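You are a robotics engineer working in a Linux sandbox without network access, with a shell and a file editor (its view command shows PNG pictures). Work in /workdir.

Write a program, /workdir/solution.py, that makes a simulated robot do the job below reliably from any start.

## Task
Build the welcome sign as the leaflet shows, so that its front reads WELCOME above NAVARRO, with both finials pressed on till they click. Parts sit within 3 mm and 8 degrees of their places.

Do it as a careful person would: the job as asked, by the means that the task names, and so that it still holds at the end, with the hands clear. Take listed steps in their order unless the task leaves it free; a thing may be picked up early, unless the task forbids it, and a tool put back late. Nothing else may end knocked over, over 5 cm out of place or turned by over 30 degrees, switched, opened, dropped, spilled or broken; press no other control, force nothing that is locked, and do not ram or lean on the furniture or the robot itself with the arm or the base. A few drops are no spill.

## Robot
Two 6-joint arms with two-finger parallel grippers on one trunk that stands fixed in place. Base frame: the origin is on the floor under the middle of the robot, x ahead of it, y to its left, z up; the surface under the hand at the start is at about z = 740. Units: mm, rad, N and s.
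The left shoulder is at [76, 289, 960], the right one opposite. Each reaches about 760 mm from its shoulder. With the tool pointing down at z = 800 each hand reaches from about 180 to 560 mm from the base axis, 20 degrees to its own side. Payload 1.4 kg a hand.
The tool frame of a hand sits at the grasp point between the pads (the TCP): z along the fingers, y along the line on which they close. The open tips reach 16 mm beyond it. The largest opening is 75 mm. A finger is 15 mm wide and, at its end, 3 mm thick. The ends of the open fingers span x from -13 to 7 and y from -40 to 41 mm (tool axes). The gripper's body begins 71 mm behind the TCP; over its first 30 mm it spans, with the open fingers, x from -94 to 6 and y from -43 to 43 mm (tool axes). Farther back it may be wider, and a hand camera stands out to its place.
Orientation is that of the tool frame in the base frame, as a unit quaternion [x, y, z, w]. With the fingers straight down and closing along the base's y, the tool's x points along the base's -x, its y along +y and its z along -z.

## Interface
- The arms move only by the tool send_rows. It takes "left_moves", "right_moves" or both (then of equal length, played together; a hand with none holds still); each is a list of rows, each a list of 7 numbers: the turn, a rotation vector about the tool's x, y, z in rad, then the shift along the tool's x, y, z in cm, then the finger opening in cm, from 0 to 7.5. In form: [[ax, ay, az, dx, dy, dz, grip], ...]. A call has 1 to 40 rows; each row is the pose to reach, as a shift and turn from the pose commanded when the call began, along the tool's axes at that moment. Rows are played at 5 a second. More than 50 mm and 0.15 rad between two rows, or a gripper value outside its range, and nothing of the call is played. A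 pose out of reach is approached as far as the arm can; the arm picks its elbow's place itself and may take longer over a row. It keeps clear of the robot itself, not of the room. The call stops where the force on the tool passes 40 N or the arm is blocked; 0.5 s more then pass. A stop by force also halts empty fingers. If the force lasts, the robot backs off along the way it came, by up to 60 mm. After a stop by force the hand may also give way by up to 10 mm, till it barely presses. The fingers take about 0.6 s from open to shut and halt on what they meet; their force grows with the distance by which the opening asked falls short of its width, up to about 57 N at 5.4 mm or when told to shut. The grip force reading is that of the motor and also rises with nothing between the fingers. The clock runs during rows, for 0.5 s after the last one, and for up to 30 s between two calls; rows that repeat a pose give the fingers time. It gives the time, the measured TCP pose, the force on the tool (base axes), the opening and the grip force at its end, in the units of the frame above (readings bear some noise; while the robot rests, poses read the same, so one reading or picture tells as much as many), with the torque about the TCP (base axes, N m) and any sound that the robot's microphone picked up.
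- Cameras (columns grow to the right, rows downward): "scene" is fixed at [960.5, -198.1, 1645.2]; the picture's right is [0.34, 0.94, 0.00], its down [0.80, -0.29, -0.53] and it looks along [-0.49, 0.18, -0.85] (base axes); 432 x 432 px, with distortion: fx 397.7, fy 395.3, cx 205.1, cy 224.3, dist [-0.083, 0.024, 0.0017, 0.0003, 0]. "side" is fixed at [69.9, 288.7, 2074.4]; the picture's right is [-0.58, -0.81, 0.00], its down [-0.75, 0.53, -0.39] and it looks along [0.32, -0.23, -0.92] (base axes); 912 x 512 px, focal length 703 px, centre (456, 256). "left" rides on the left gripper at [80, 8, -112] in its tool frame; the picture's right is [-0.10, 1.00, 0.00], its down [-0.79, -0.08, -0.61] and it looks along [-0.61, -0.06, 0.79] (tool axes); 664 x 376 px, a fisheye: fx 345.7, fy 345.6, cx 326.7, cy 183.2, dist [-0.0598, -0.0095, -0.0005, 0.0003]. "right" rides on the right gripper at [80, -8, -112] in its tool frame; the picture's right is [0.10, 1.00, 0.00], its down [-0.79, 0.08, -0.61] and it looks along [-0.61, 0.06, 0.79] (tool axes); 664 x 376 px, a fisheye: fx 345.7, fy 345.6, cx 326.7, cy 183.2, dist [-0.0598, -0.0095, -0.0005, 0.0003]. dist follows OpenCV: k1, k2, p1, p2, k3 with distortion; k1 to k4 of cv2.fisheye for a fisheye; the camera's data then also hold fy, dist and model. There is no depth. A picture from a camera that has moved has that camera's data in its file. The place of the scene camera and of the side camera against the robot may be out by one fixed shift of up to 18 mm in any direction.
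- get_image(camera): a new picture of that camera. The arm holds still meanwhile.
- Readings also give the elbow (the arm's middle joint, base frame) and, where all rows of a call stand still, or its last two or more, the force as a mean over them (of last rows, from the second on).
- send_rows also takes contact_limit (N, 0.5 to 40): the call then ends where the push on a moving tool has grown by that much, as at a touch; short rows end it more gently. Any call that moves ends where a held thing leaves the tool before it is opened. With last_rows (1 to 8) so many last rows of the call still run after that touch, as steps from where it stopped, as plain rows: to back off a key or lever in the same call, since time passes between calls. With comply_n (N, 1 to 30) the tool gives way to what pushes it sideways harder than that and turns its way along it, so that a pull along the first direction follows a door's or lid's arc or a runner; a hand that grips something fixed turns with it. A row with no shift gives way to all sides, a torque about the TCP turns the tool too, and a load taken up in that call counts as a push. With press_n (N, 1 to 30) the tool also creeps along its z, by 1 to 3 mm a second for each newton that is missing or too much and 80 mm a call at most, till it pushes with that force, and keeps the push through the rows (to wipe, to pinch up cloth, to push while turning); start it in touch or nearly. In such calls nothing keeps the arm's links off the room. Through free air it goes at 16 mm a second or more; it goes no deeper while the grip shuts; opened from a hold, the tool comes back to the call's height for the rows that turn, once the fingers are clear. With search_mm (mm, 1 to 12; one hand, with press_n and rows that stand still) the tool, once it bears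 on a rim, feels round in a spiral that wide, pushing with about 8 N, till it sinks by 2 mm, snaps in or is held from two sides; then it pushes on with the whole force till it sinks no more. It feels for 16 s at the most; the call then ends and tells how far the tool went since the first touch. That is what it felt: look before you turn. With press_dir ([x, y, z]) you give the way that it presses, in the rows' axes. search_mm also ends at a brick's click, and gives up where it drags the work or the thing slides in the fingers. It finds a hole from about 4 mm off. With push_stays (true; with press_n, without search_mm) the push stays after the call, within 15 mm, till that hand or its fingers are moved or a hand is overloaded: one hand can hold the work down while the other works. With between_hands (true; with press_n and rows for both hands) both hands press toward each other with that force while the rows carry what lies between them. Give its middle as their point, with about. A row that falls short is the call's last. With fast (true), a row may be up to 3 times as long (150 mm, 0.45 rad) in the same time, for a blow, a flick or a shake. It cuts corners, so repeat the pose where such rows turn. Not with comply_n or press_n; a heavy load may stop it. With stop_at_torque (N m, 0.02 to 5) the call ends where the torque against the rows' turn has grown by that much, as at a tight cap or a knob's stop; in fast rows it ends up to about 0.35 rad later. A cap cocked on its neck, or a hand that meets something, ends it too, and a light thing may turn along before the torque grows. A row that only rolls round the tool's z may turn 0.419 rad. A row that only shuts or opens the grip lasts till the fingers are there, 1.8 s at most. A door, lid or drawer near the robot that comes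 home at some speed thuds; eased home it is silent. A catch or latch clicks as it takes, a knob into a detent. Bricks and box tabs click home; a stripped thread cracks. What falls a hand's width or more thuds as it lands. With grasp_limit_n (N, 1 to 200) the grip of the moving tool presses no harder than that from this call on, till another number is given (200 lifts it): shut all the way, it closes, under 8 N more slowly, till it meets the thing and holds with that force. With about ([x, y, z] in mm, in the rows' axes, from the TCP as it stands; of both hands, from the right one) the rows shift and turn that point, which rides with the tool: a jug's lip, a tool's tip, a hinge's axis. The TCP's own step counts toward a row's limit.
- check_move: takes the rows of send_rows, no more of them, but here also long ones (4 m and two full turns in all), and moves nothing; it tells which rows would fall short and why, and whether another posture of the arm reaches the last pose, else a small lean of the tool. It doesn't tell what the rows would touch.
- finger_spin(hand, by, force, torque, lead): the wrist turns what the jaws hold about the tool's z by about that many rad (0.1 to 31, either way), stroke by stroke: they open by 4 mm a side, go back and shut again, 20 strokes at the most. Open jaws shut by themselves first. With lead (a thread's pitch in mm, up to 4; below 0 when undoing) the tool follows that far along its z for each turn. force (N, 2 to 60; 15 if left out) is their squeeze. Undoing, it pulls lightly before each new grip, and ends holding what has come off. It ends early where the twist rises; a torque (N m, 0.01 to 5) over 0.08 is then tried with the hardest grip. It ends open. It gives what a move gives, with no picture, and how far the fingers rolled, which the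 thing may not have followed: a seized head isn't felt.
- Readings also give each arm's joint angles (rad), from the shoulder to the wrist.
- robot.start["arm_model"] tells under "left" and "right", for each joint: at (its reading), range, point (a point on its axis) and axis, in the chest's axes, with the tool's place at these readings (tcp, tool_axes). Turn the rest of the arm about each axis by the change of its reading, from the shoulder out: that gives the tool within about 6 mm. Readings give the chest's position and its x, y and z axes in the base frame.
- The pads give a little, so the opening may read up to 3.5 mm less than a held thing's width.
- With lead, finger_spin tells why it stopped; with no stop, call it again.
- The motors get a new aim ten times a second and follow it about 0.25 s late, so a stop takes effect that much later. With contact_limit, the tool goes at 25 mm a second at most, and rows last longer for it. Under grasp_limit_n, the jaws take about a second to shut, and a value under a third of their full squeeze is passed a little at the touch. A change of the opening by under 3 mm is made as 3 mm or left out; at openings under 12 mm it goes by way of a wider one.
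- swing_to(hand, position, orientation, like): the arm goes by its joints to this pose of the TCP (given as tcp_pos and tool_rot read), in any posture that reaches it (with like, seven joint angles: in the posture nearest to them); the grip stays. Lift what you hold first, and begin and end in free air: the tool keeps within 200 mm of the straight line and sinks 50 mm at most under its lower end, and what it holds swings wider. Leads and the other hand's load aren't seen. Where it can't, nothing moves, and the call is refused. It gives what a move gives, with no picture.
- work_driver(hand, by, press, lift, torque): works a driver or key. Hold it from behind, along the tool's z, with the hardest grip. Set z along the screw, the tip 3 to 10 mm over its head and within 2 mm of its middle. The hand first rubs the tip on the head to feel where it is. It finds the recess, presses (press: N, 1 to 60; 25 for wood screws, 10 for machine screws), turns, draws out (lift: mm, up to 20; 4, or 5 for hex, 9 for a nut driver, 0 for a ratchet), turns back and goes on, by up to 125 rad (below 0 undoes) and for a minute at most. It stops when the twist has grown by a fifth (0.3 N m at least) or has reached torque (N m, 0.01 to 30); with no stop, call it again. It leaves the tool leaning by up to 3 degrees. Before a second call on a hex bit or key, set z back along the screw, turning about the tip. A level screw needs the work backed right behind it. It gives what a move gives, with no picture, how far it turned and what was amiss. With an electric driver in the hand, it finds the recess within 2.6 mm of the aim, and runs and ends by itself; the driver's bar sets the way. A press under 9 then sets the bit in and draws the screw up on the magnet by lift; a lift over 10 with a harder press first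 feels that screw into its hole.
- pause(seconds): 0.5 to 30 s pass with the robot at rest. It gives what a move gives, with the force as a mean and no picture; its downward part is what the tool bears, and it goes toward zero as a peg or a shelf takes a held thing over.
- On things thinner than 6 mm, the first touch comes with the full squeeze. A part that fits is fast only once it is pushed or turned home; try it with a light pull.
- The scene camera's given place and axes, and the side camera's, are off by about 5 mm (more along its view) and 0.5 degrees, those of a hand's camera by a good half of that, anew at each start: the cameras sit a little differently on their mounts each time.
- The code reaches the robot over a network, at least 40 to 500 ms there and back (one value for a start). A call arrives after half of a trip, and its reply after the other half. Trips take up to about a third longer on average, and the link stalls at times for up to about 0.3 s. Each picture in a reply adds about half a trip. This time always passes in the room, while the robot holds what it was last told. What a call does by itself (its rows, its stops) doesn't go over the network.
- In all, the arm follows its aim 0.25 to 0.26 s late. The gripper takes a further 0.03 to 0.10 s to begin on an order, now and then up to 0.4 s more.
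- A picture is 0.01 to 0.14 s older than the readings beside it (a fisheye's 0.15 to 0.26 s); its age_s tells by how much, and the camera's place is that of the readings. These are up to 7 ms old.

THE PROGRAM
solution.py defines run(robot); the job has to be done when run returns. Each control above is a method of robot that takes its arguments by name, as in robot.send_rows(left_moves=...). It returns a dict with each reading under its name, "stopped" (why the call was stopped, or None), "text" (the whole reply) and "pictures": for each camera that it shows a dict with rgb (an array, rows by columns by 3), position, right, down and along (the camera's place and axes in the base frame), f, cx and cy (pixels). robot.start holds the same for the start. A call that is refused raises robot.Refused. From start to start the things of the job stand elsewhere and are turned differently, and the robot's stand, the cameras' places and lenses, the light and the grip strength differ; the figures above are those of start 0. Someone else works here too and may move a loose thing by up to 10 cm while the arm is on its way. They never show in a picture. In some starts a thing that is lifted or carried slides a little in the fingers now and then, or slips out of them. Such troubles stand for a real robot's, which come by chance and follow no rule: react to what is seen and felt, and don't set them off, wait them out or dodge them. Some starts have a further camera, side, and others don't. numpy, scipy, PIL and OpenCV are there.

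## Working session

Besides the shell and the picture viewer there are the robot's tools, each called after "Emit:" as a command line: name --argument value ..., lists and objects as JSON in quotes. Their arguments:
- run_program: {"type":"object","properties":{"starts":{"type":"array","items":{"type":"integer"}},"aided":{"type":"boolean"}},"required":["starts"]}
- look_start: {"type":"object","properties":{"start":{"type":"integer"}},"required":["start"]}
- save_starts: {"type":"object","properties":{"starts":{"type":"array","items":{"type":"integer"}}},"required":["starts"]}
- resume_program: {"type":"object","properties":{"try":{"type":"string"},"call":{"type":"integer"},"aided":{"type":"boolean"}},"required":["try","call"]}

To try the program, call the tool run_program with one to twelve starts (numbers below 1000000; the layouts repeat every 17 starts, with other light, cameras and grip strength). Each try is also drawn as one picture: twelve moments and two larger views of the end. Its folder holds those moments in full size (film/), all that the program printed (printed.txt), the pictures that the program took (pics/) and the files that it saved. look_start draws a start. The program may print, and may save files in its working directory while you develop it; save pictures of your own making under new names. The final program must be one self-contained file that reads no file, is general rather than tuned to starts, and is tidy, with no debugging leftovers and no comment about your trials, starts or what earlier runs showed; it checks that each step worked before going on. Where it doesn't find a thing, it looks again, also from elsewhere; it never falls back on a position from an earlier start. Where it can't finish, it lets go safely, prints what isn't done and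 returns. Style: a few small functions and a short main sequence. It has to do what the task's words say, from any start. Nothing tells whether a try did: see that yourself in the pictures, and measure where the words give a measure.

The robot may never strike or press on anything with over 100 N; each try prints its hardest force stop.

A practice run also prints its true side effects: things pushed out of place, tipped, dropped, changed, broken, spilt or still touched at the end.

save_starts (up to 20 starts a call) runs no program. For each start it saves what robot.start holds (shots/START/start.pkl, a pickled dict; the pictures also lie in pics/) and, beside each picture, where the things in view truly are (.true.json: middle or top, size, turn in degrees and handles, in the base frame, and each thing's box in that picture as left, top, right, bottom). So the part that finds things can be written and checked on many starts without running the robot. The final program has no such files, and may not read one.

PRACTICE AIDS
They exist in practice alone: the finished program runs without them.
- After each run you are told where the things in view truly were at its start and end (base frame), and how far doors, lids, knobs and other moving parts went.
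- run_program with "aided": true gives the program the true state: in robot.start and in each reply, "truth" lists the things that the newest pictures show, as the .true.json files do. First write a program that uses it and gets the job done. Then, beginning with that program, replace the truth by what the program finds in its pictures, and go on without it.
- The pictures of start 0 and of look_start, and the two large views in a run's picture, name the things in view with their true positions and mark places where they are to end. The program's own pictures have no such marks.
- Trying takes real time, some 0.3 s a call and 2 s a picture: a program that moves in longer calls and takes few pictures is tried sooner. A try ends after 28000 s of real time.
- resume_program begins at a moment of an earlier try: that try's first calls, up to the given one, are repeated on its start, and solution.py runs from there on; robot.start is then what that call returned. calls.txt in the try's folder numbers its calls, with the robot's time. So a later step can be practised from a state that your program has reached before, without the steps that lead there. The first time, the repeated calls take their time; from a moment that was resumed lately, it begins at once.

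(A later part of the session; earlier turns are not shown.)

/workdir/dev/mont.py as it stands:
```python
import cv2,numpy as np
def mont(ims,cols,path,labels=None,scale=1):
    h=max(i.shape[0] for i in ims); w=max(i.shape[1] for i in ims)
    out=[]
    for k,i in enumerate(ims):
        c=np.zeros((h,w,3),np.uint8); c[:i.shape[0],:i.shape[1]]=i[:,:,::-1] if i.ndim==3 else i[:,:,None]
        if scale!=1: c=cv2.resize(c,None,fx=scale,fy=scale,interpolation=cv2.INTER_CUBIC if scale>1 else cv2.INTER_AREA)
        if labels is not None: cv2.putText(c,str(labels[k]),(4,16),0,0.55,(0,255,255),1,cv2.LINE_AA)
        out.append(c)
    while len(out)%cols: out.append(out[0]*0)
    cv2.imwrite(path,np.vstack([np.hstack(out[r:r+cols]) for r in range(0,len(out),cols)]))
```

View /workdir/tmp/a.png

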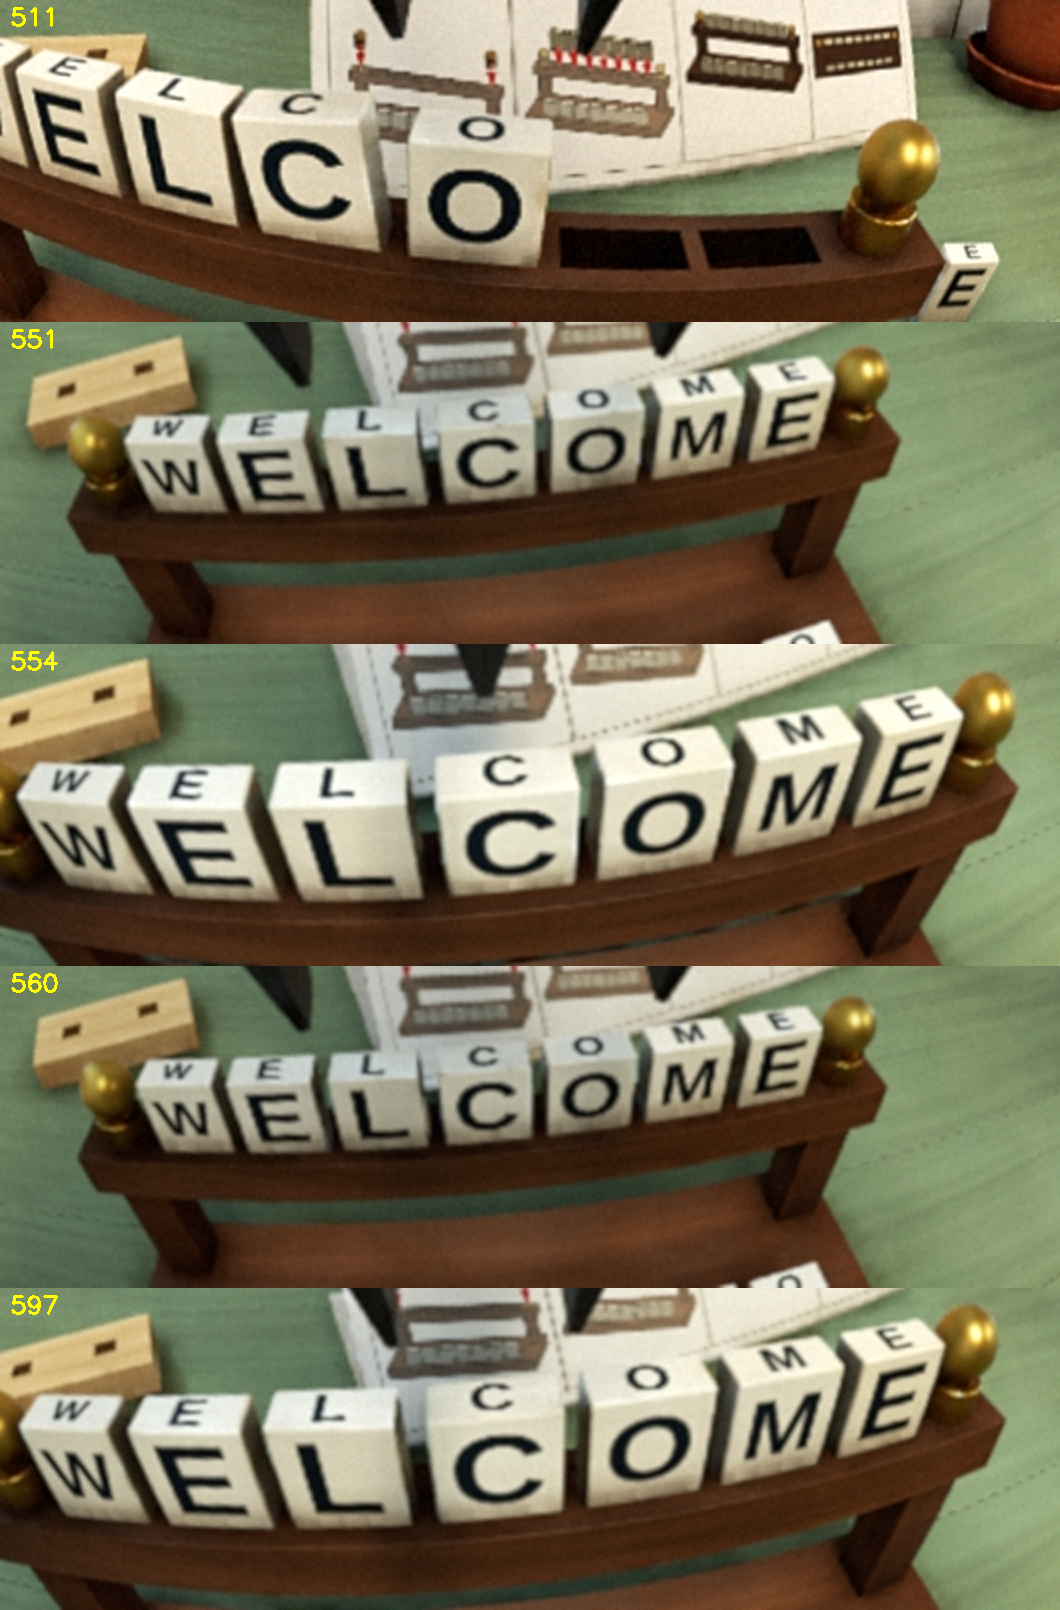

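View /workdir/tmp/b.png

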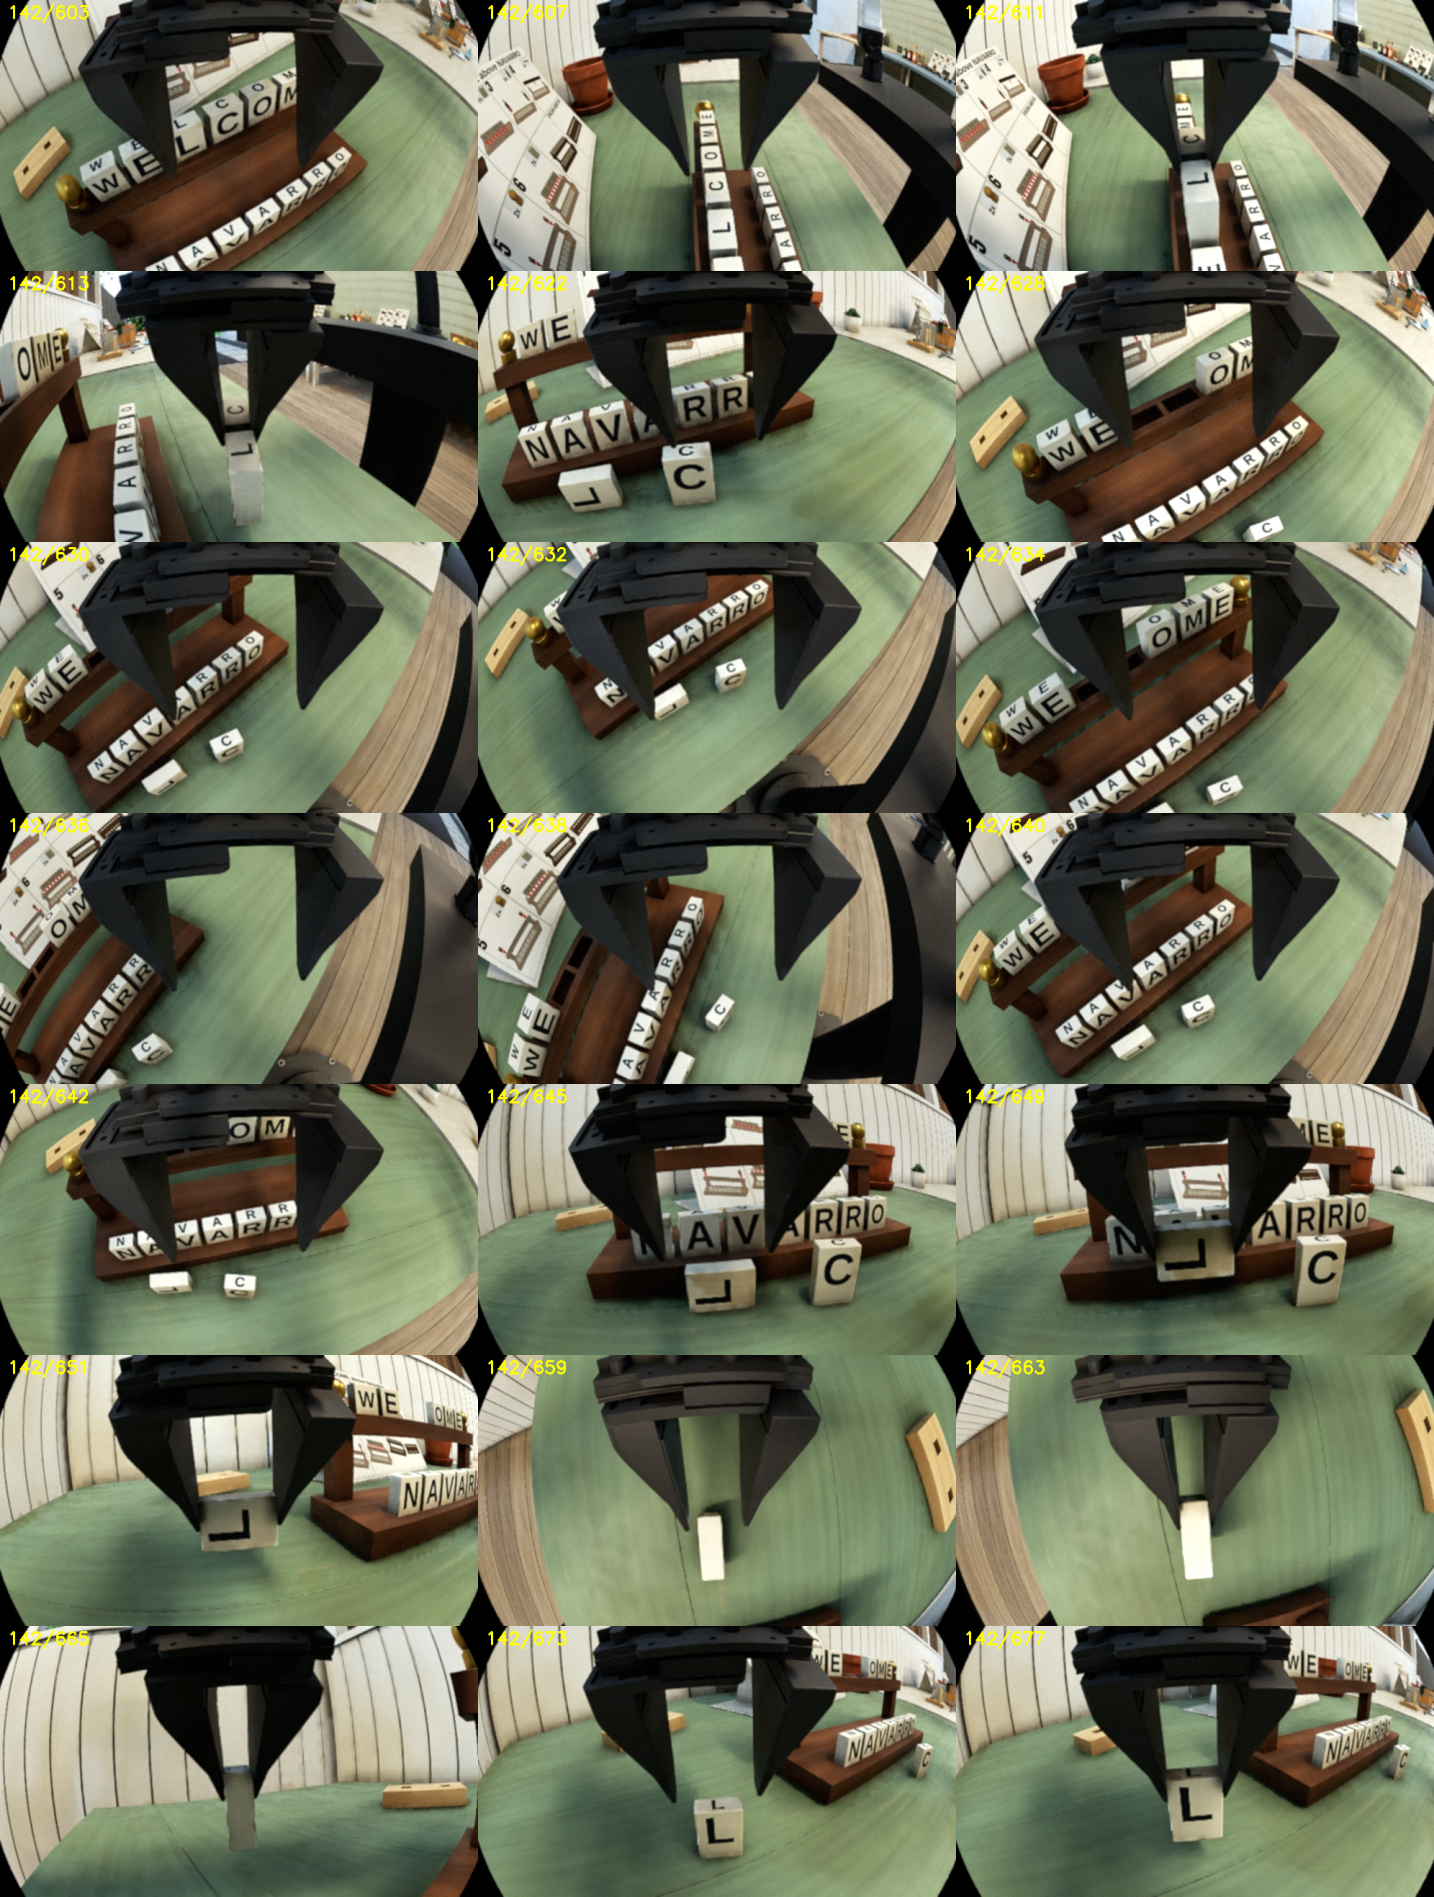

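```bash
cd /workdir
cat src/30_vision.py src/33_read.py
```

```text
# ---------------------------------------------------------------- pictures

def hand_hulls(opening):
    """Convex pieces, as points in the tool frame, that cover the gripper as its own camera sees it."""
    hulls = [list(itertools.product((-94, 9), np.linspace(-62, 62, 9), (-70, -105)))]
    for s in (-1, 1):
        rings = [[(x, s * (opening / 2 + y), z) for x in (back, 7) for y in (0, thick)] for z, back, thick in FINGER]
        hulls += [a + b for a, b in zip(rings, rings[1:])]
    return [np.array(hull, float) for hull in hulls]


def table_colour(rgb):
    """The colour of the green table in a camera's picture."""
    smooth = cv2.GaussianBlur(rgb.astype(np.float32), (0, 0), 2) + 1
    red, green = smooth[..., 0], smooth[..., 1]
    lit = green > 50
    greenest = np.percentile((red / green)[lit], 15)
    return np.median(smooth[lit & (red / green < greenest + 0.06)], axis=0)


class View:
    """A hand camera's picture, with the camera's pose and maps of the colours in it."""

    def __init__(self, picture, camera, table, mount, opening):
        self.focal = np.array([picture["f"], picture["fy"]])
        self.middle, self.bend = np.array([picture["cx"], picture["cy"]]), np.array(picture["dist"])
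        self.camera, self.tool = camera, camera @ inv(mount)
        self.rgb, self.balance = np.ascontiguousarray(picture["rgb"], np.uint8), np.float32([0.81, 1, 0.835] / table)
        red, green, blue = cv2.split(cv2.GaussianBlur(self.rgb * self.balance, (0, 0), 0.8) + 0.06)
        warm, cold = np.log(red / green), np.log(blue / green)
        tint = warm + 0.4 * cold  # from green to red, and much the same in blue shade and in yellow sun
        brass = ramp(cold, -0.42, -0.55) * ramp(tint, 0.15, 0.07) * ramp(warm, -0.1, 0.0)
        colours = (ramp(tint, -0.195, -0.135) * ramp(tint, 0.13, 0.07) * ramp(cold, -0.3, -0.2),
                   np.maximum(ramp(warm, 0.15, 0.27) * ramp(tint, -0.05, 0.03), ramp(tint, 0.08, 0.15)),
                   ramp(warm, 0.0, 0.08) * ramp(cold, -0.1, -0.2) * ramp(tint, -0.15, -0.08) * ramp(tint, 0.24, 0.16),
                   brass, ramp(tint, -0.135, -0.195) * (1 - brass), ramp(green, 0.75, 0.55))
        self.colours = [np.uint8(255 * colour) for colour in colours]
        self.lens = self.lens_mask()
        self.clear = blank(self.lens, (self.project(apply(self.tool, hull)) for hull in hand_hulls(opening)))
        self.clear = cv2.erode(self.clear, np.ones((3, 3)))

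    def lens_mask(self):
        """Where the fisheye's circle holds a picture."""
        inside = np.zeros(self.rgb.shape[:2], np.uint8)
        cv2.circle(inside, tuple(int(c) for c in self.middle), int(0.93 * self.focal[0]), 255, -1)
        inside[:4], inside[-4:], inside[:, :4], inside[:, -4:] = 0, 0, 0, 0
        return inside

    @property
    def eye(self):
        return self.camera[:3, 3]

    def project(self, points):
        x, y, z = np.moveaxis((points - self.eye) @ self.camera[:3, :3], -1, 0)
        radius = np.hypot(x, y) + 1e-9
        angle = np.minimum(np.arctan2(radius, z), 1.45)
        scale = angle * np.polyval([*self.bend[::-1], 1], angle * angle) / radius
        return np.stack([x * scale, y * scale], -1) * self.focal + self.middle

    def light(self, pixels):
        """The picture at these pixels, balanced so that the table has the same colour in every camera."""
        return sample(self.rgb, pixels, cv2.INTER_CUBIC) * 255 * self.balance

    def shows(self, points):
        """Which of the points lie in the picture and clear of the gripper."""
        return sample(self.clear, self.project(np.reshape(points, (1, -1, 3))))[0] > 0.99

    def pixels_at(self, height):
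        """Where the places of the table's map, raised by a height, lie in the picture."""
        coarse = self.project(plane(shift(z=TABLE + height), MAP_X[::2] + CELL / 2, MAP_Y[::2] + CELL / 2))
        return cv2.resize(np.float32(coarse), (len(MAP_X), len(MAP_Y)))


def blank(mask, groups):
    """A copy of a mask, with the convex hull of each group of pixels set to 0."""
    mask = mask.copy()
    for pixels in groups:
        cv2.fillConvexPoly(mask, cv2.convexHull(np.int32(pixels.round())), 0)
    return mask


def sample(image, pixels, smooth=cv2.INTER_LINEAR):
    """The image's values, from 0 to 1, at pixels given as an array of shape (n, m, 2)."""
    return cv2.remap(image, np.float32(pixels), None, smooth) / np.float32(255)


def plane(M, xs, ys):
    """The grid of points xs by ys in a pose's x-y plane."""
    return apply(M, np.stack([*np.meshgrid(xs, ys), np.zeros((len(ys), len(xs)))], -1))


def cover(view, solid, where, others):
    """How much of a part's solid the view shows in its colour; 1 if the view cannot tell."""
    points = apply(where, solid.centre + 0.65 * (solid.points - solid.centre))
    seen = view.shows(points) & ~blocked(points, view.eye, others)
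    if seen.mean() < 0.7 or np.linalg.norm(points[0] - view.eye) > 330:
        return 1.0
    return sample(view.colours[solid.colour], view.project(points[None, seen])).mean()


# ---------------------------------------------------------------- fitting a shape's edges

STEP = 0.5
SWEEPS = np.kron(np.eye(6), np.linspace(-3.5, 3.5, 30)[:, None])


class Scan:
    """How strongly a view shows an edge along the normal of each visible edge sample of a shape."""

    def __init__(self, view, shape, where, others, reach):
        rows = shape.edges(apply(inv(where), view.eye))
        points = apply(where, rows[:, :3])
        pixels = view.project(points)
        clear = view.lens if isinstance(shape, Fingers) else view.clear
        seen = (sample(clear, pixels[None])[0] > 0.99) & ~blocked(points, view.eye, [Part(shape, where), *others])
        for part in (part for part in others if part.host and shape.holes):
            seen &= (rows[:, 9] != HOLE) | (distances(points, part) > 3)
        rows, self.points, self.pixels = rows[seen], points[seen], pixels[seen]
        self.count = len(rows)
        if not self.count:
            return
        along, inward = (view.project(self.points + 0.1 * rows[:, i:i + 3] @ where[:3, :3].T) - self.pixels for i in (3, 6))
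        along = unit(along)
        self.normals = along[:, ::-1] * [1, -1]
        self.normals *= np.where((self.normals * inward).sum(1) > 0, -1, 1)[:, None]
        self.offsets = np.arange(-reach - 3, reach + 3.01, STEP)
        across = self.pixels[:, None] + self.offsets[:, None] * self.normals[:, None]
        profile = sum(view.light(across + k * along[:, None]) for k in (-1, 0, 1)) / 3
        inside = np.zeros(across.shape[:2], np.float32)
        for colour in np.unique(rows[:, 10]).astype(int):
            inside[rows[:, 10] == colour] = sample(view.colours[colour], across[rows[:, 10] == colour])
        inside = np.maximum(inside, 0.8 * ramp(profile.max(-1), 0.2, 0.1))
        self.lit = profile.max((1, 2)) > 0.25
        drop = profile[:, 4:-8] - profile[:, 8:-4]
        self.slope = np.where(rows[:, 9:10] == HOLE, np.maximum(drop[..., 0], 0), np.linalg.norm(drop, axis=-1))
        fitting = np.maximum(inside[:, :-12], inside[:, 2:-10])
        fitting = np.where(rows[:, 9:10] == CREASE, np.minimum(fitting, inside[:, 10:-2]), fitting)
        level = np.minimum(profile[:, 4:-8].max(-1), profile[:, 8:-4].max(-1))
        self.strength = fitting * self.slope / (self.slope + 0.04 + 0.08 * level)
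        self.offsets = self.offsets[6:-6]
        arms = self.points - apply(where, middle_of(shape))
        moves = [np.eye(3)[i] for i in range(3)] + [np.radians(np.cross(np.eye(3)[i], arms)) for i in range(3)]
        self.gain = np.stack([((view.project(self.points + 0.1 * m) - self.pixels) * self.normals).sum(1) * 10
                              for m in moves], 1)

    def peaks(self):
        """Each sample's best edge: its offset in pixels and its strength."""
        before, at, after = self.slope[:, :-2], self.slope[:, 1:-1], self.slope[:, 2:]
        worth = self.strength[:, 1:-1] * ((at >= before) & (at > after))
        best = (worth * np.exp(-0.7 * (self.offsets[1:-1] / self.offsets[-1]) ** 2)).argmax(1)
        i = np.arange(self.count)
        a, b, c = before[i, best], at[i, best], after[i, best]
        finer = np.clip(0.5 * (a - c) / np.minimum(a - 2 * b + c, -1e-9), -1, 1)
        return self.offsets[best + 1] + finer * STEP, worth[i, best]


def moved(where, shape, step):
    """The pose after a step along and about the base frame's axes through the shape's middle."""
    middle = apply(where, middle_of(shape))
    return shift(*middle) @ nudge(step) @ shift(*-middle) @ where


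class Fit:
    """The pose at which a shape's edges lie best on those in the views.

    doubt holds the standard deviations of the guess, along and about the given axes. share tells
    how many of the visible edge samples were met, and count how many there are.
    """

    def __init__(self, views, shape, guess, doubt, others=(), axes=np.eye(3), search=True):
        self.shape, self.others, self.pose = shape, others, guess
        self.views = views
        self.spread = np.kron(np.eye(2), axes) * np.array(doubt, float)
        self.state, self.share, self.count = np.zeros(6), 0.0, 0
        if search:
            self.search(guess)
        for _ in range(5):
            if self.refine(guess, 3.5) < 0.5:
                break
        self.refine(guess, 2.0)
        if shape is FINIAL and cover(views[0], shape.solids[1], self.pose, others) < 0.45:
            self.share /= 2  # the ball looks the same wherever the collar points

    def scans(self, reach):
        others = [part.along_with(self.shape, self.pose) for part in self.others]
        return [s for s in (Scan(v, self.shape, self.pose, others, reach) for v in self.views) if s.count]

    def search(self, guess):
        """Tries many poses within the doubt, ever closer around the best ones."""
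        dice = np.random.default_rng(0)
        for width, reach in ((1.0, 24), (0.4, 10)):
            scans = self.scans(reach)
            if not scans:
                return
            gain = np.vstack([s.gain for s in scans]) @ self.spread
            strength = np.vstack([s.strength for s in scans])
            telling = (gain @ inv(gain.T @ gain + 10 * np.eye(6)) * gain).sum(1)
            weight = (telling / telling.sum() + 1 / len(gain)) / 2
            tries = dice.normal(size=(700, 6)) * width
            for blur in (3, 2, 1.5, 1):
                soft = np.pad(cv2.GaussianBlur(np.float32(strength), (13, 1), blur), ((0, 0), (1, 1)))
                column = np.clip(np.rint((tries @ gain.T + reach) / STEP).astype(int) + 1, 0, soft.shape[1] - 1)
                worth = soft[np.arange(len(soft)), column] @ weight - 0.004 * ((self.state + tries) ** 2).sum(1)
                best = tries[np.argsort(-worth)[:14]]
                near = np.repeat(best, 22, 0) + dice.normal(size=(308, 6)) * 0.1 * width * blur
                tries = np.vstack([best, near, best[0] + SWEEPS * width])
            self.state = self.state + best[0]
            self.pose = moved(guess, self.shape, self.spread @ self.state)

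    def refine(self, guess, reach):
        """Moves the edges onto the nearest ones seen; returns how many pixels they went."""
        scans = self.scans(reach)
        self.count = sum(s.lit.sum() for s in scans)
        if not self.count:
            return 0
        gain = np.vstack([s.gain for s in scans]) @ self.spread
        offset, strength = np.hstack([s.peaks() for s in scans])
        change = np.zeros(6)
        for width in np.geomspace(reach / 2, reach / 4, 5):
            weight = ramp(strength, 0.15, 0.6) / (1 + ((offset - gain @ change) / width) ** 2) ** 2
            change = np.linalg.solve(gain.T @ (gain * weight[:, None]) + np.eye(6), gain.T @ (weight * offset) - self.state)
        self.state = self.state + change
        self.pose = moved(guess, self.shape, self.spread @ self.state)
        met = (strength > 0.3) & (np.abs(offset - gain @ change) < 0.8)
        self.share = met[np.hstack([s.lit for s in scans])].mean()
        return np.abs(gain @ change).max()

    @property
    def met(self):
        return self.share * self.count

    def good(self, share=0.55, count=25):
        return self.share >= share and self.count >= count
# ---------------------------------------------------------------- reading a block's letter

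GLYPHS = {  # width and height in mm, and strokes as x-y digit pairs on a grid from 0 to 8
    "A": (19, 22, "004880 2262"), "C": (19, 21, "827150301103051738587786"), "E": (16, 21, "80000888 0474"),
    "L": (15, 21, "080080"), "M": (18, 18, "0008418880"), "N": (16, 22, "00088088"),
    "O": (18, 19, "50718385775838170503113050"), "R": (17, 22, "00086887856303 4380"),
    "V": (19, 22, "084088"), "W": (20, 16, "0820476088")}
FACES = ((shift(0, -8, 29) @ turn(x=90), 1.0), (shift(0, 0, 46), 0.43))
FLIPS = (np.eye(4), turn(z=180), shift(z=46) @ turn(x=180), shift(z=46) @ turn(y=180))


def glyph(letter, size):
    """The letter as a dark-on-white picture of 27 by 29 pixels of a millimetre."""
    width, height, strokes = GLYPHS[letter]
    picture = np.full((29 * 4, 27 * 4), 255, np.uint8)
    for stroke in strokes.split():
        points = (np.array(list(stroke), float).reshape(-1, 2) / 8 - 0.5) * [width, -height] * size
        cv2.polylines(picture, [np.int32(points * 4 + [54, 58])], False, 0, 14, cv2.LINE_AA)
    return cv2.GaussianBlur(np.float32(cv2.resize(picture, (27, 29), interpolation=cv2.INTER_AREA)), (0, 0), 1.0)


TEMPLATES = {letter: [glyph(letter, size) for size in (0.92, 1.0, 1.08)] for letter in GLYPHS}


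def letter_scores(view, where, others=()):
    """How well each letter matches the front and top of a block at this pose; above 0 speaks for it."""
    scores = np.zeros(len(GLYPHS))
    for face, scale in FACES:
        grid = plane(where @ face, np.arange(-15, 16) * scale, np.arange(16, -17, -1) * scale)
        pixels = view.project(grid)
        detail = np.linalg.det([pixels[16, 17] - pixels[16, 16], pixels[17, 16] - pixels[16, 16]])
        inner = grid[5:-5:2, 5:-5:2].reshape(-1, 3)
        seen = (view.shows(inner) & ~blocked(inner, view.eye, others)).mean()
        if detail > 0.1 and seen > 0.9:
            picture = view.light(pixels).mean(-1)
            picture = np.minimum(picture / (cv2.blur(cv2.dilate(picture, np.ones((7, 7))), (7, 7)) + 0.02), 0.92)
            match = [max(cv2.matchTemplate(picture, t, cv2.TM_CCOEFF_NORMED).max() for t in sizes)
                     for sizes in TEMPLATES.values()]
            scores += (np.array(match) * ramp(picture[5:-5, 5:-5].std(), 0.02, 0.05) - 0.5) * min(detail, 1)
    return scores
```

```bash
cd /workdir; cat src/20_parts.py; cat dev/harness.py; cat dev/full.py; cat dev/build.sh; cat dev/ed.py
```

```text
# ---------------------------------------------------------------- the parts

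OUTLINE, CREASE, HOLE = range(3)
WHITE, WOOD, PALE, BRASS, GREEN, BLACK = range(6)
PITCH, SLOT, SLOT_DEPTH, POST_X, ROW_Y = 38.0, (32.8, 16.8), 12.0, 150.0, 34.0
TENON, SHOULDER, POST_TOP, PIN, PIN_END = 15.0, 81.0, 116.0, 4.9, 13.0
BALL, BALL_Z, COLLAR, COLLAR_Z = 12.2, 25.0, 10.8, 12.0
FINGER = ((16, -2, 3), (0, -15, 5.7), (-11, -22, 7.6), (-45, -45, 23), (-72, -70, 36))  # z, back edge's x, thickness


def edge_rows(points, along, inward, kind, colour):
    """Edge samples as rows: point, direction, way into the face beside it, kind, colour of that face."""
    rows = np.empty((len(points), 11))
    rows[:, :3], rows[:, 3:6], rows[:, 6:9], rows[:, 9], rows[:, 10] = points, along, inward, kind, colour
    return rows


def line(a, b, inward, kind, colour, gap=3.0):
    a, b = np.array(a, float), np.array(b, float)
    length = np.linalg.norm(b - a)
    share = np.linspace(1.5 / length, 1 - 1.5 / length, int(np.clip(length / gap, 3, 45)))
    return edge_rows(a + share[:, None] * (b - a), (b - a) / length, inward, kind, colour)


def circle(count):
    angle = np.arange(count) * 2 * np.pi / count
    return np.c_[np.cos(angle), np.sin(angle), 0 * angle], np.c_[-np.sin(angle), np.cos(angle), 0 * angle]


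def skin(centre, half, gap):
    """Points on the surface of a box."""
    grid = np.array(list(itertools.product(*(np.linspace(-1, 1, int(2 * h / gap) + 2) for h in half))))
    return centre + grid[np.abs(grid).max(1) == 1] * half


def outside(beyond):
    """The distance from a solid, given how far points lie beyond its faces along each axis; below 0 within it."""
    return np.linalg.norm(np.maximum(beyond, 0), axis=-1) + np.minimum(beyond.max(-1), 0)


class Box:
    def __init__(self, size, centre, colour):
        self.half, self.centre, self.colour = np.array(size) / 2, np.array(centre, float), colour
        self.points = skin(self.centre, self.half, 14)

    def distances(self, points):
        return outside(np.abs(points - self.centre) - self.half)

    def edges(self, eye):
        rows = []
        for (i, j), si, sj in itertools.product(((0, 1), (0, 2), (1, 2)), (-1, 1), (-1, 1)):
            one, other, along = np.eye(3)[i] * si, np.eye(3)[j] * sj, np.eye(3)[3 - i - j] * self.half
            middle = self.centre + (one + other) * self.half
            facing = unit(eye - middle) @ np.c_[one, other]
            if facing.max() > 0 and not 0 < facing.min() < 0.08:
                inward = -other if facing[0] > facing[1] else -one
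                rows.append(line(middle - along, middle + along, inward, int(facing.min() > 0), self.colour))
        return np.vstack(rows)


class Rod:
    """A cylinder along z."""

    def __init__(self, radius, low, high, colour):
        self.radius, self.colour = radius, colour
        self.half = np.array([0.7 * radius, 0.7 * radius, (high - low) / 2])
        self.centre = np.array([0, 0, (low + high) / 2])
        self.points = np.vstack([circle(8)[0] * radius + [0, 0, z] for z in np.linspace(low, high, 3)])

    def distances(self, points):
        x, y, z = np.moveaxis(points - self.centre, -1, 0)
        return outside(np.stack([np.hypot(x, y) - self.radius, np.abs(z) - self.half[2]], -1))

    def edges(self, eye):
        eye, up = eye - self.centre, self.half * [0, 0, 1]
        out, along = circle(20)
        near = (unit(eye - out * self.radius) * out).sum(1)
        rows = []
        for end in (-up, up):
            cap_seen = (eye - end) @ end > 0
            keep = (near < -0.2) if cap_seen else (near > 0.2)
            inward = -out[keep] if cap_seen else -unit(end)
            rows.append(edge_rows(self.centre + end + out[keep] * self.radius, along[keep], inward, OUTLINE, self.colour))
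        spread = np.arccos(min(self.radius / max(np.hypot(*eye[:2]), 1e-6), 1))
        for angle in np.arctan2(eye[1], eye[0]) + np.array([-spread, spread]):
            rim = np.array([np.cos(angle), np.sin(angle), 0]) * self.radius
            rows.append(line(self.centre + rim - up, self.centre + rim + up, -unit(rim), OUTLINE, self.colour, 2))
        return np.vstack(rows)


class Ball:
    def __init__(self, radius, z, colour):
        self.radius, self.colour = radius, colour
        self.half, self.centre = np.full(3, 0.62 * radius), np.array([0, 0, z])
        self.points = self.centre + unit(skin(0, np.ones(3), 2)) * radius

    def distances(self, points):
        return np.linalg.norm(points - self.centre, axis=-1) - self.radius

    def edges(self, eye):
        way = unit(eye - self.centre)
        first = unit(np.cross(way, [0.3, 0.5, 0.8]))
        out, along = (v @ np.array([first, np.cross(way, first), way]) for v in circle(48))
        return edge_rows(self.centre + out * self.radius, along, -out, OUTLINE, self.colour)[out[:, 2] > -0.33]


def square_hole(x, y, size):
    corners = np.array([(-1, -1, 0), (1, -1, 0), (1, 1, 0), (-1, 1, 0)]) * [*size, 0] / 2 + [x, y, 0]
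    return np.vstack([line(a, b, unit((a + b) / 2 - [x, y, 0]), HOLE, WOOD)
                      for a, b in zip(corners, np.roll(corners, -1, 0))])


def round_hole(x, radius):
    out, along = circle(16)
    return edge_rows(out * radius + [x, 0, 0], along, out, HOLE, WOOD)


class Shape:
    """A part's solids and the holes in its top. x runs along the rows, y to the sign's back, z up.

    A picture of the part shows at least the share least of its edges.
    """

    def __init__(self, name, solids, holes=(), symmetry=1, least=0.58):
        self.name, self.solids, self.holes, self.least = name, solids, list(holes), least
        self.points = np.vstack([solid.points for solid in solids])
        self.turns = np.array([turn(z=360 * i / symmetry) for i in range(symmetry)])

    def edges(self, eye):
        return np.vstack([solid.edges(eye) for solid in self.solids] + (self.holes if eye[2] > 0 else []))


class Fingers:
    """The outer edges and the ends of the wide open fingers, in the tool frame."""
    solids = []

    def edges(self, eye):
        rows = []
        for s in (-1, 1):
            end, knee, root = np.array([(6.5, 40.5, 15), (6.7, 45, -11.3), (7.1, 50.8, -26)]) * [1, s, 1]
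            rows += [line(end, knee, [0, -s, 0], OUTLINE, BLACK, 1.5), line(knee, root, [0, -s, 0], OUTLINE, BLACK, 1.5),
                     edge_rows(np.tile([6.5, 38.3 * s, 16], (4, 1)), [0, 1, 0], [0, 0, -1], OUTLINE, BLACK)]
        return np.vstack(rows)


BASE = Shape("base", [Box((344, 116, 24), (0, 0, -12), WOOD)],
             [square_hole(PITCH * i, -ROW_Y, SLOT) for i in range(-3, 4)]
             + [square_hole(x, ROW_Y, (16.4, 16.4)) for x in (-POST_X, POST_X)])
RAIL = Shape("rail", [Box((344, 32, 22), (0, 0, -11), WOOD)],
             [square_hole(PITCH * i, 0, SLOT) for i in range(-3, 4)] + [round_hole(x, 5.5) for x in (-POST_X, POST_X)], 2)
BLOCK = Shape("letter", [Box((31.8, 15.8, 45.8), (0, 0, 23), WHITE)])
POST = Shape("post", [Box((23.7, 23.7, SHOULDER - TENON), (0, 0, (SHOULDER + TENON) / 2), WOOD),
                      Box((15.6, 15.6, TENON), (0, 0, TENON / 2), WOOD),
                      Rod(PIN, SHOULDER, POST_TOP, PALE)], symmetry=4, least=0.6)
FINIAL = Shape("finial", [Ball(BALL, BALL_Z, BRASS), Rod(COLLAR, 0, COLLAR_Z, BRASS)], symmetry=24, least=0.48)
HOLDER = Shape("holder", [Box((140, 70, 24), (0, 0, 12), PALE)])


class Part:
    """A part and where it is: on its own, or against the part or the arm that holds it."""

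    def __init__(self, shape, where, scores=None):
        self.shape, self.scores, self.letter, self.pressed, self.support = shape, scores, "", False, 0
        self.put(where)

    def put(self, where, host=None):
        self.host, self.local = host, inv(host.pose) @ where if host else where

    @property
    def pose(self):
        return self.host.pose @ self.local if self.host else self.local

    @property
    def middle(self):
        return apply(self.pose, middle_of(self.shape))

    def along_with(self, shape, where):
        """The part as it would stand if the one of that shape, in which it may sit, stood at this pose."""
        rider = copy.copy(self)
        if isinstance(self.host, Part):
            rider.host = Part(shape, where) if self.host.shape.name == shape.name else self.host.along_with(shape, where)
        return rider

    def __str__(self):
        return f"{self.shape.name} {self.letter}".strip()


def middle_of(shape):
    return shape.solids[0].centre if shape.solids else np.zeros(3)


def blocked(points, eye, parts):
    """Which of the points are hidden from the eye by these parts."""
    hidden = np.zeros(len(points), bool)
    for part in parts:
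        into = inv(part.pose)
        start, way = apply(into, eye), (points - eye) @ into[:3, :3].T + 1e-9
        for solid in part.shape.solids:
            ends = (solid.centre - start + np.array([[[-1]], [[1]]]) * (solid.half - 0.3)) / way
            enter, leave = ends.min(0).max(1), ends.max(0).min(1)
            hidden |= (enter < leave) & (enter < 1) & (leave > 0)
    return hidden


def distances(points, part):
    """How far each of the points lies outside a part."""
    local = apply(inv(part.pose), points)
    return np.min([solid.distances(local) for solid in part.shape.solids], axis=0)


def together(host, riders):
    """The shape of a part along with others that sit squarely in it."""
    solids = list(host.shape.solids)
    for part in riders:
        for solid in map(copy.copy, part.shape.solids):
            solid.centre = solid.centre + (inv(host.pose) @ part.pose)[:3, 3]
            solids.append(solid)
    holes = [hole for hole in host.shape.holes
             if all(distances(apply(host.pose, hole[:, :3]), part).min() > 3 for part in riders)]
    return Shape(host.shape.name, solids, holes, least=0.52) if riders else host.shape


def resting(shape, facing=np.eye(4)):
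    """The pose of a part that rests on the origin, turned that way."""
    points = apply(facing, shape.points)
    return shift(*-(points.min(0) + points.max(0))[:2] / 2, -points[:, 2].min()) @ facing
"development wrapper: logging, call counting, saved views"
import sys; sys.path.insert(0,'/workdir/dev')
from dbg import *
import os
class Wrap:
    def __init__(s,robot,n=0): s._r=robot; s.start=robot.start; s.Refused=robot.Refused; s.n=n; s.t=0; s.truth=robot.start.get('truth')
    def __getstate__(s): return {'n':s.n}
    def __getattr__(s,name):
        if name.startswith('_'): raise AttributeError(name)
        def f(**kw):
            s.n+=1
            try: r=getattr(s._r,name)(**kw)
            except s.Refused as e: print(f'[{s.n}] REFUSED',name,e); raise
            s.t=r.get('t',s.t); s.truth=r.get('truth',s.truth)
            extra={k:v for k,v in r.items() if k not in KNOWN and 'allow a turn' not in k and 'mean force' not in k}
            extra={k:v for k,v in extra.items() if not k.startswith('stop')}
            if r['stopped'] or extra: print(f'[{s.n}] {name} stopped={str(r["stopped"])[:110]} {str(extra)[:170]}')
            return r
        return f
KNOWN={'stopped','text','t','pictures','taken','truth','chest position','chest axes'}|{h+k for h in('left','right') for k in ('_tcp_pos','_tool_rot','_ft_force','_wrist_torque','_gripper_width','_finger_force','_joint angles','_elbow')}
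W=None
def fmt(w):
    if isinstance(w,np.ndarray) and w.shape==(4,4): return f'{w[:3,3].round(1)}/{heading(w):.1f}/{tilt(w):.1f}'
    if isinstance(w,(float,np.floating)): return f'{w:.2f}'
    return str(w)
def log(*w): print(f'[{W.n} {W.t:.0f}s]',*map(fmt,w),flush=True)
def setup(robot,n=0):
    global W
    W=Wrap(robot,n); sign.log=log
    old=Arm.look; os.makedirs('views',exist_ok=True)
    def look(arm):
        v=old(arm); v.n=W.n
        pickle.dump(dict(camera=v.camera,table=arm.table,mount=arm.mount,opening=arm.opening,name=arm.name,read=v.read),open(f'views/{W.n:03d}.pkl','wb')); return v
    Arm.look=look
    return W
def save(name,obj): pickle.dump((W.n,obj),open(f'{name}.pkl','wb')); log('saved',name)
def restore(path,robot):
    n,obj=pickle.load(open(path,'rb')); w=setup(robot,n); return w,obj
import traceback
def checkpoints():
    "saves the scene before each task step as sNNN.pkl (NNN = call number)"
    for name in ('advance',):
        def wrap(f,name=name):
            def g(scene):
                pickle.dump((W.n,scene),open(f's{W.n:04d}.pkl','wb')); log('==',name,len(steps_left(scene)))
                if len(steps_left(scene))<=STOP[0]: raise Stuck('stop for dev')
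                return f(scene)
            return g
        setattr(sign,name,wrap(getattr(sign,name)))
STOP=[-1]
def resumed(robot,run,n):
    w,scene=restore(f'/workdir/runs/{run}/s{n:04d}.pkl',robot)
    for a in scene.arms: a.robot=w; a.strain=getattr(a,'strain',0); a.heard=''
    scene.tried=[]; scene.finished=False
    for a in scene.arms: a.width=getattr(a,"width",0)
    for p in scene.parts: p.pressed=getattr(p,'pressed',getattr(p,'clicked',False))
    checkpoints(); return w,scene
def quiet(f,*a):
    "prints to a file only; the last lines go to the reply"
    import contextlib
    with open('log.txt','w',buffering=1) as out, contextlib.redirect_stdout(out):
        try: f(*a)
        except Stuck as e: print('STUCK',e)
        except Exception: traceback.print_exc(file=out)
    L=open('log.txt').read().splitlines()
    print('\n'.join(l[:150] for l in [l for l in L[:-2] if 'TROUBLE' in l or 'not done' in l][-8:]+L[-2:]))

def drops(plan,seed=0):
    "dev only: lets go of the held part at a random moment of its carry; plan(part, count of lifts) says when"
    rng=np.random.default_rng(seed); old=Arm.play; state={'held':None,'rows':None,'n':0}
    def play(arm,angles):
        if arm.held is not state['held'] and (arm.held or arm is state.get('arm')):
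            state.update(held=arm.held,arm=arm,rows=None)
            if arm.held and arm.held.shape is not BASE:
                state['n']+=1; state['rows']=plan(arm.held,state['n'],rng)
        if arm.held and state['rows'] is not None:
            k=state['rows']
            if k>=len(angles): state['rows']-=len(angles)
            else:
                state['rows']=None; part=arm.held
                if k>1: old(arm,angles[:k-1])
                arm.grip=arm.opening+6; arm.held=None
                old(arm,angles[max(k-1,0):k+2]); log('DEV DROP',part,part.pose)
                arm.grip=0; old(arm,[angles[min(k+1,len(angles)-1)]]*3); arm.held=part; arm.goal=arm.corrected(arm.command,arm.error)
                raise Trouble('dev drop')
        return old(arm,angles)
    Arm.play=play
import sys; sys.path.insert(0,'/workdir/dev')
from harness import *
def run(robot):
    w=setup(robot); checkpoints(); quiet(sign.run,w)
#!/bin/bash
cd /workdir/src; python3 - <<'PY'
import glob
open('/workdir/dev/sign.py','w').write('\n\n'.join(open(f).read().strip('\n')+'\n' for f in sorted(glob.glob('[0-9]*.py'))))
PY
python3 /workdir/dev/final.py
def sub(f,a,b,n=1):
    s=open('/workdir/src/'+f).read(); assert s.count(a)>=1,(f,a); assert n==0 or s.count(a)==n,(f,a,s.count(a)); open('/workdir/src/'+f,'w').write(s.replace(a,b))
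def between(f,a,b,new):
    s=open('/workdir/src/'+f).read(); i=s.index(a); j=s.index(b,i) if b else len(s); open('/workdir/src/'+f,'w').write(s[:i]+new+s[j:])
```

```bash
cd /workdir; cat dev/dbg.py; cat dev/v.py; for d in runs/*; do n=$(ls $d/views 2>/dev/null | wc -l); p=$(ls $d/pics 2>/dev/null | wc -l); s=$(ls $d/s0*.pkl 2>/dev/null | wc -l); [ $n -gt 20 ] && [ $p -gt 20 ] && echo -n "${d#runs/}:$n:$s "; done; echo; df -h /workdir | tail -1; cat runs/055_start142/pics/621_left.json
```

```text
import sys; sys.path.insert(0,'/workdir/dev')
from sign import *
import sign, pickle, time
from mont import mont
np.set_printoptions(precision=2,suppress=True,linewidth=170)
def camera_of(pic): return pose(Rotation.from_matrix(np.array([pic['right'],pic['down'],pic['along']]).T).as_matrix(),pic['position'])
def show(view,parts=(),scale=1,crop=None,mask=False,others=None):
    im=(np.clip(view.rgb*view.balance*0.5,0,1)**0.8*255).astype(np.uint8)
    if mask: im[view.clear<128]=im[view.clear<128]//2+np.uint8([0,0,90])
    im=cv2.resize(im,None,fx=scale,fy=scale,interpolation=cv2.INTER_CUBIC)
    for p in parts:
        s=Scan(view,p.shape,p.pose,[o for o in (parts if others is None else others) if o is not p],2)
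        if not s.count: continue
        o,w=s.peaks()
        for u,a,b in zip(s.pixels,o,w):
            c=(0,255,255) if abs(a)<0.8 and b>0.3 else (255,0,255)
            x,y=np.int32(((u+0.5)*scale-0.5).round())
            im[max(y,0):y+1+(scale>1),max(x,0):x+1+(scale>1)]=c
    if crop is not None:
        c,w,h=crop; u,v=np.int32(view.project(np.array(c,float))*scale)
        u=np.clip(u-w//2,0,im.shape[1]-w); v=np.clip(v-h//2,0,im.shape[0]-h); im=im[v:v+h,u:u+w]
    return np.ascontiguousarray(im[::-1,::-1])
import json,glob
def load_view(run,n):
    d=pickle.load(open(f'/workdir/runs/{run}/views/{n:03d}.pkl','rb'))
    ns=view_numbers(run); fs=sorted(glob.glob(f'/workdir/runs/{run}/pics/*_left.png')+glob.glob(f'/workdir/runs/{run}/pics/*_right.png'),key=lambda f:int(f.split('/')[-1].split('_')[0]))
    fs=[fs[ns.index(n)-len(ns)]]
    pic=json.load(open(fs[0][:-4]+'.json')); pic['rgb']=cv2.imread(fs[0])[:,:,::-1]
    v=View(pic,d['camera'],d['table'],d['mount'],d['opening']); v.read=d['read']; v.n=n; v.name=d['name']; return v
def view_numbers(run): return sorted(int(f[-20:].split('/')[-1][:-4]) for f in glob.glob(f'/workdir/runs/{run}/views/*.pkl'))
def top_view(scene,extra=()):
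    im=np.zeros(scene.from_edge.shape+(3,),np.uint8); im[scene.from_edge>0]=(40,90,40); im[scene.from_leaflet<0]=(160,160,160)
    im=np.ascontiguousarray(im.transpose(1,0,2)[::-1,::-1])
    px=lambda P: np.int32(np.c_[len(MAP_Y)-1-(P[:,1]-MAP_Y[0])/CELL,len(MAP_X)-1-(P[:,0]-MAP_X[0])/CELL].round())
    for p in list(scene.parts)+list(extra):
        P=px(apply(p.pose,p.shape.points)); cv2.polylines(im,[cv2.convexHull(P)],True,(255,60,60) if p in extra else (255,255,255))
        if p.letter: cv2.putText(im,p.letter,tuple(int(c) for c in P.mean(0)+[-5,-6]),0,.45,(255,255,0))
    return im
import copyreg
def _shape(n): return getattr(sign,n)
copyreg.pickle(Shape,lambda s:(_shape,([k for k,v in vars(sign).items() if v is s][0],)))
"python3 v.py run n1 n2 ... : montage of logged views"
from harness import *
import sys
run=sys.argv[1]; ns=[int(a) for a in sys.argv[2:]]
al=view_numbers(run)
if len(ns)==2 and ns[1]<0: ns=[n for n in al if n>=ns[0]][:-ns[1]]
mont([show(load_view(run,n)) for n in ns],2 if len(ns)<5 else 3,'/workdir/tmp/a.png',ns,1 if len(ns)<5 else .75)
029_start19:249:40 029_start20:67:5 029_start21:427:34 029_start22:198:29 030_start23:201:37 030_start24:152:27 030_start25:158:29 030_start26:156:28 030_start27:159:30 030_start28:167:29 030_start29:176:32 030_start30:160:29 032_start31:164:29 032_start32:153:28 033_start37:36:1 035_start39:295:20 035_start40:194:36 035_start41:253:33 035_start42:231:28 035_start43:242:41 035_start44:243:28 035_start45:214:19 035_start46:250:42 037_start47:219:39 037_start48:211:36 037_start49:210:35 037_start50:209:36 037_start51:260:13 037_start52:226:20 037_start53:162:36 037_start54:219:37 039_start55:154:28 039_start56:163:31 039_start57:172:30 039_start58:158:28 039_start59:172:32 039_start60:154:26 039_start61:168:30 039_start62:159:28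 040_start63:156:29 040_start64:155:28 040_start65:169:30 040_start66:172:29 040_start67:162:29 040_start68:149:27 040_start69:262:35 040_start70:158:29 040_start71:149:27 044_start72:204:35 044_start83:164:30 044_start85:149:27 045_start89:155:28 045_start90:163:30 045_start91:166:30 045_start92:148:27 045_start93:156:29 045_start94:159:28 045_start95:161:30 045_start96:173:30 045_start97:152:28 047_start105:22:0 047_start106:22:0 047_start21:23:0 047_start38:22:0 047_start4:23:0 047_start55:23:0 047_start62:22:0 047_start72:22:0 047_start79:22:0 047_start89:23:0 047_start96:22:0 047_start98:22:0 053_start117:157:29 053_start119:151:27 053_start122:154:29 053_start126:151:28 053_start128:165:28 053_start130:155:27 053_start131:170:30 
/dev/vda        252G   18G   64G  22% /
{"position": [312.2, 87.5, 1037.7], "right": [0.0607, 0.9981, 0.0031], "down": [0.4335, -0.0291, 0.9007], "along": [0.8991, -0.0534, -0.4344], "f": 345.7, "cx": 326.7, "cy": 183.2, "fy": 345.6, "dist": [-0.0598, -0.0095, -0.0005, 0.0003], "model": "fisheye", "age_s": 0.174}
```

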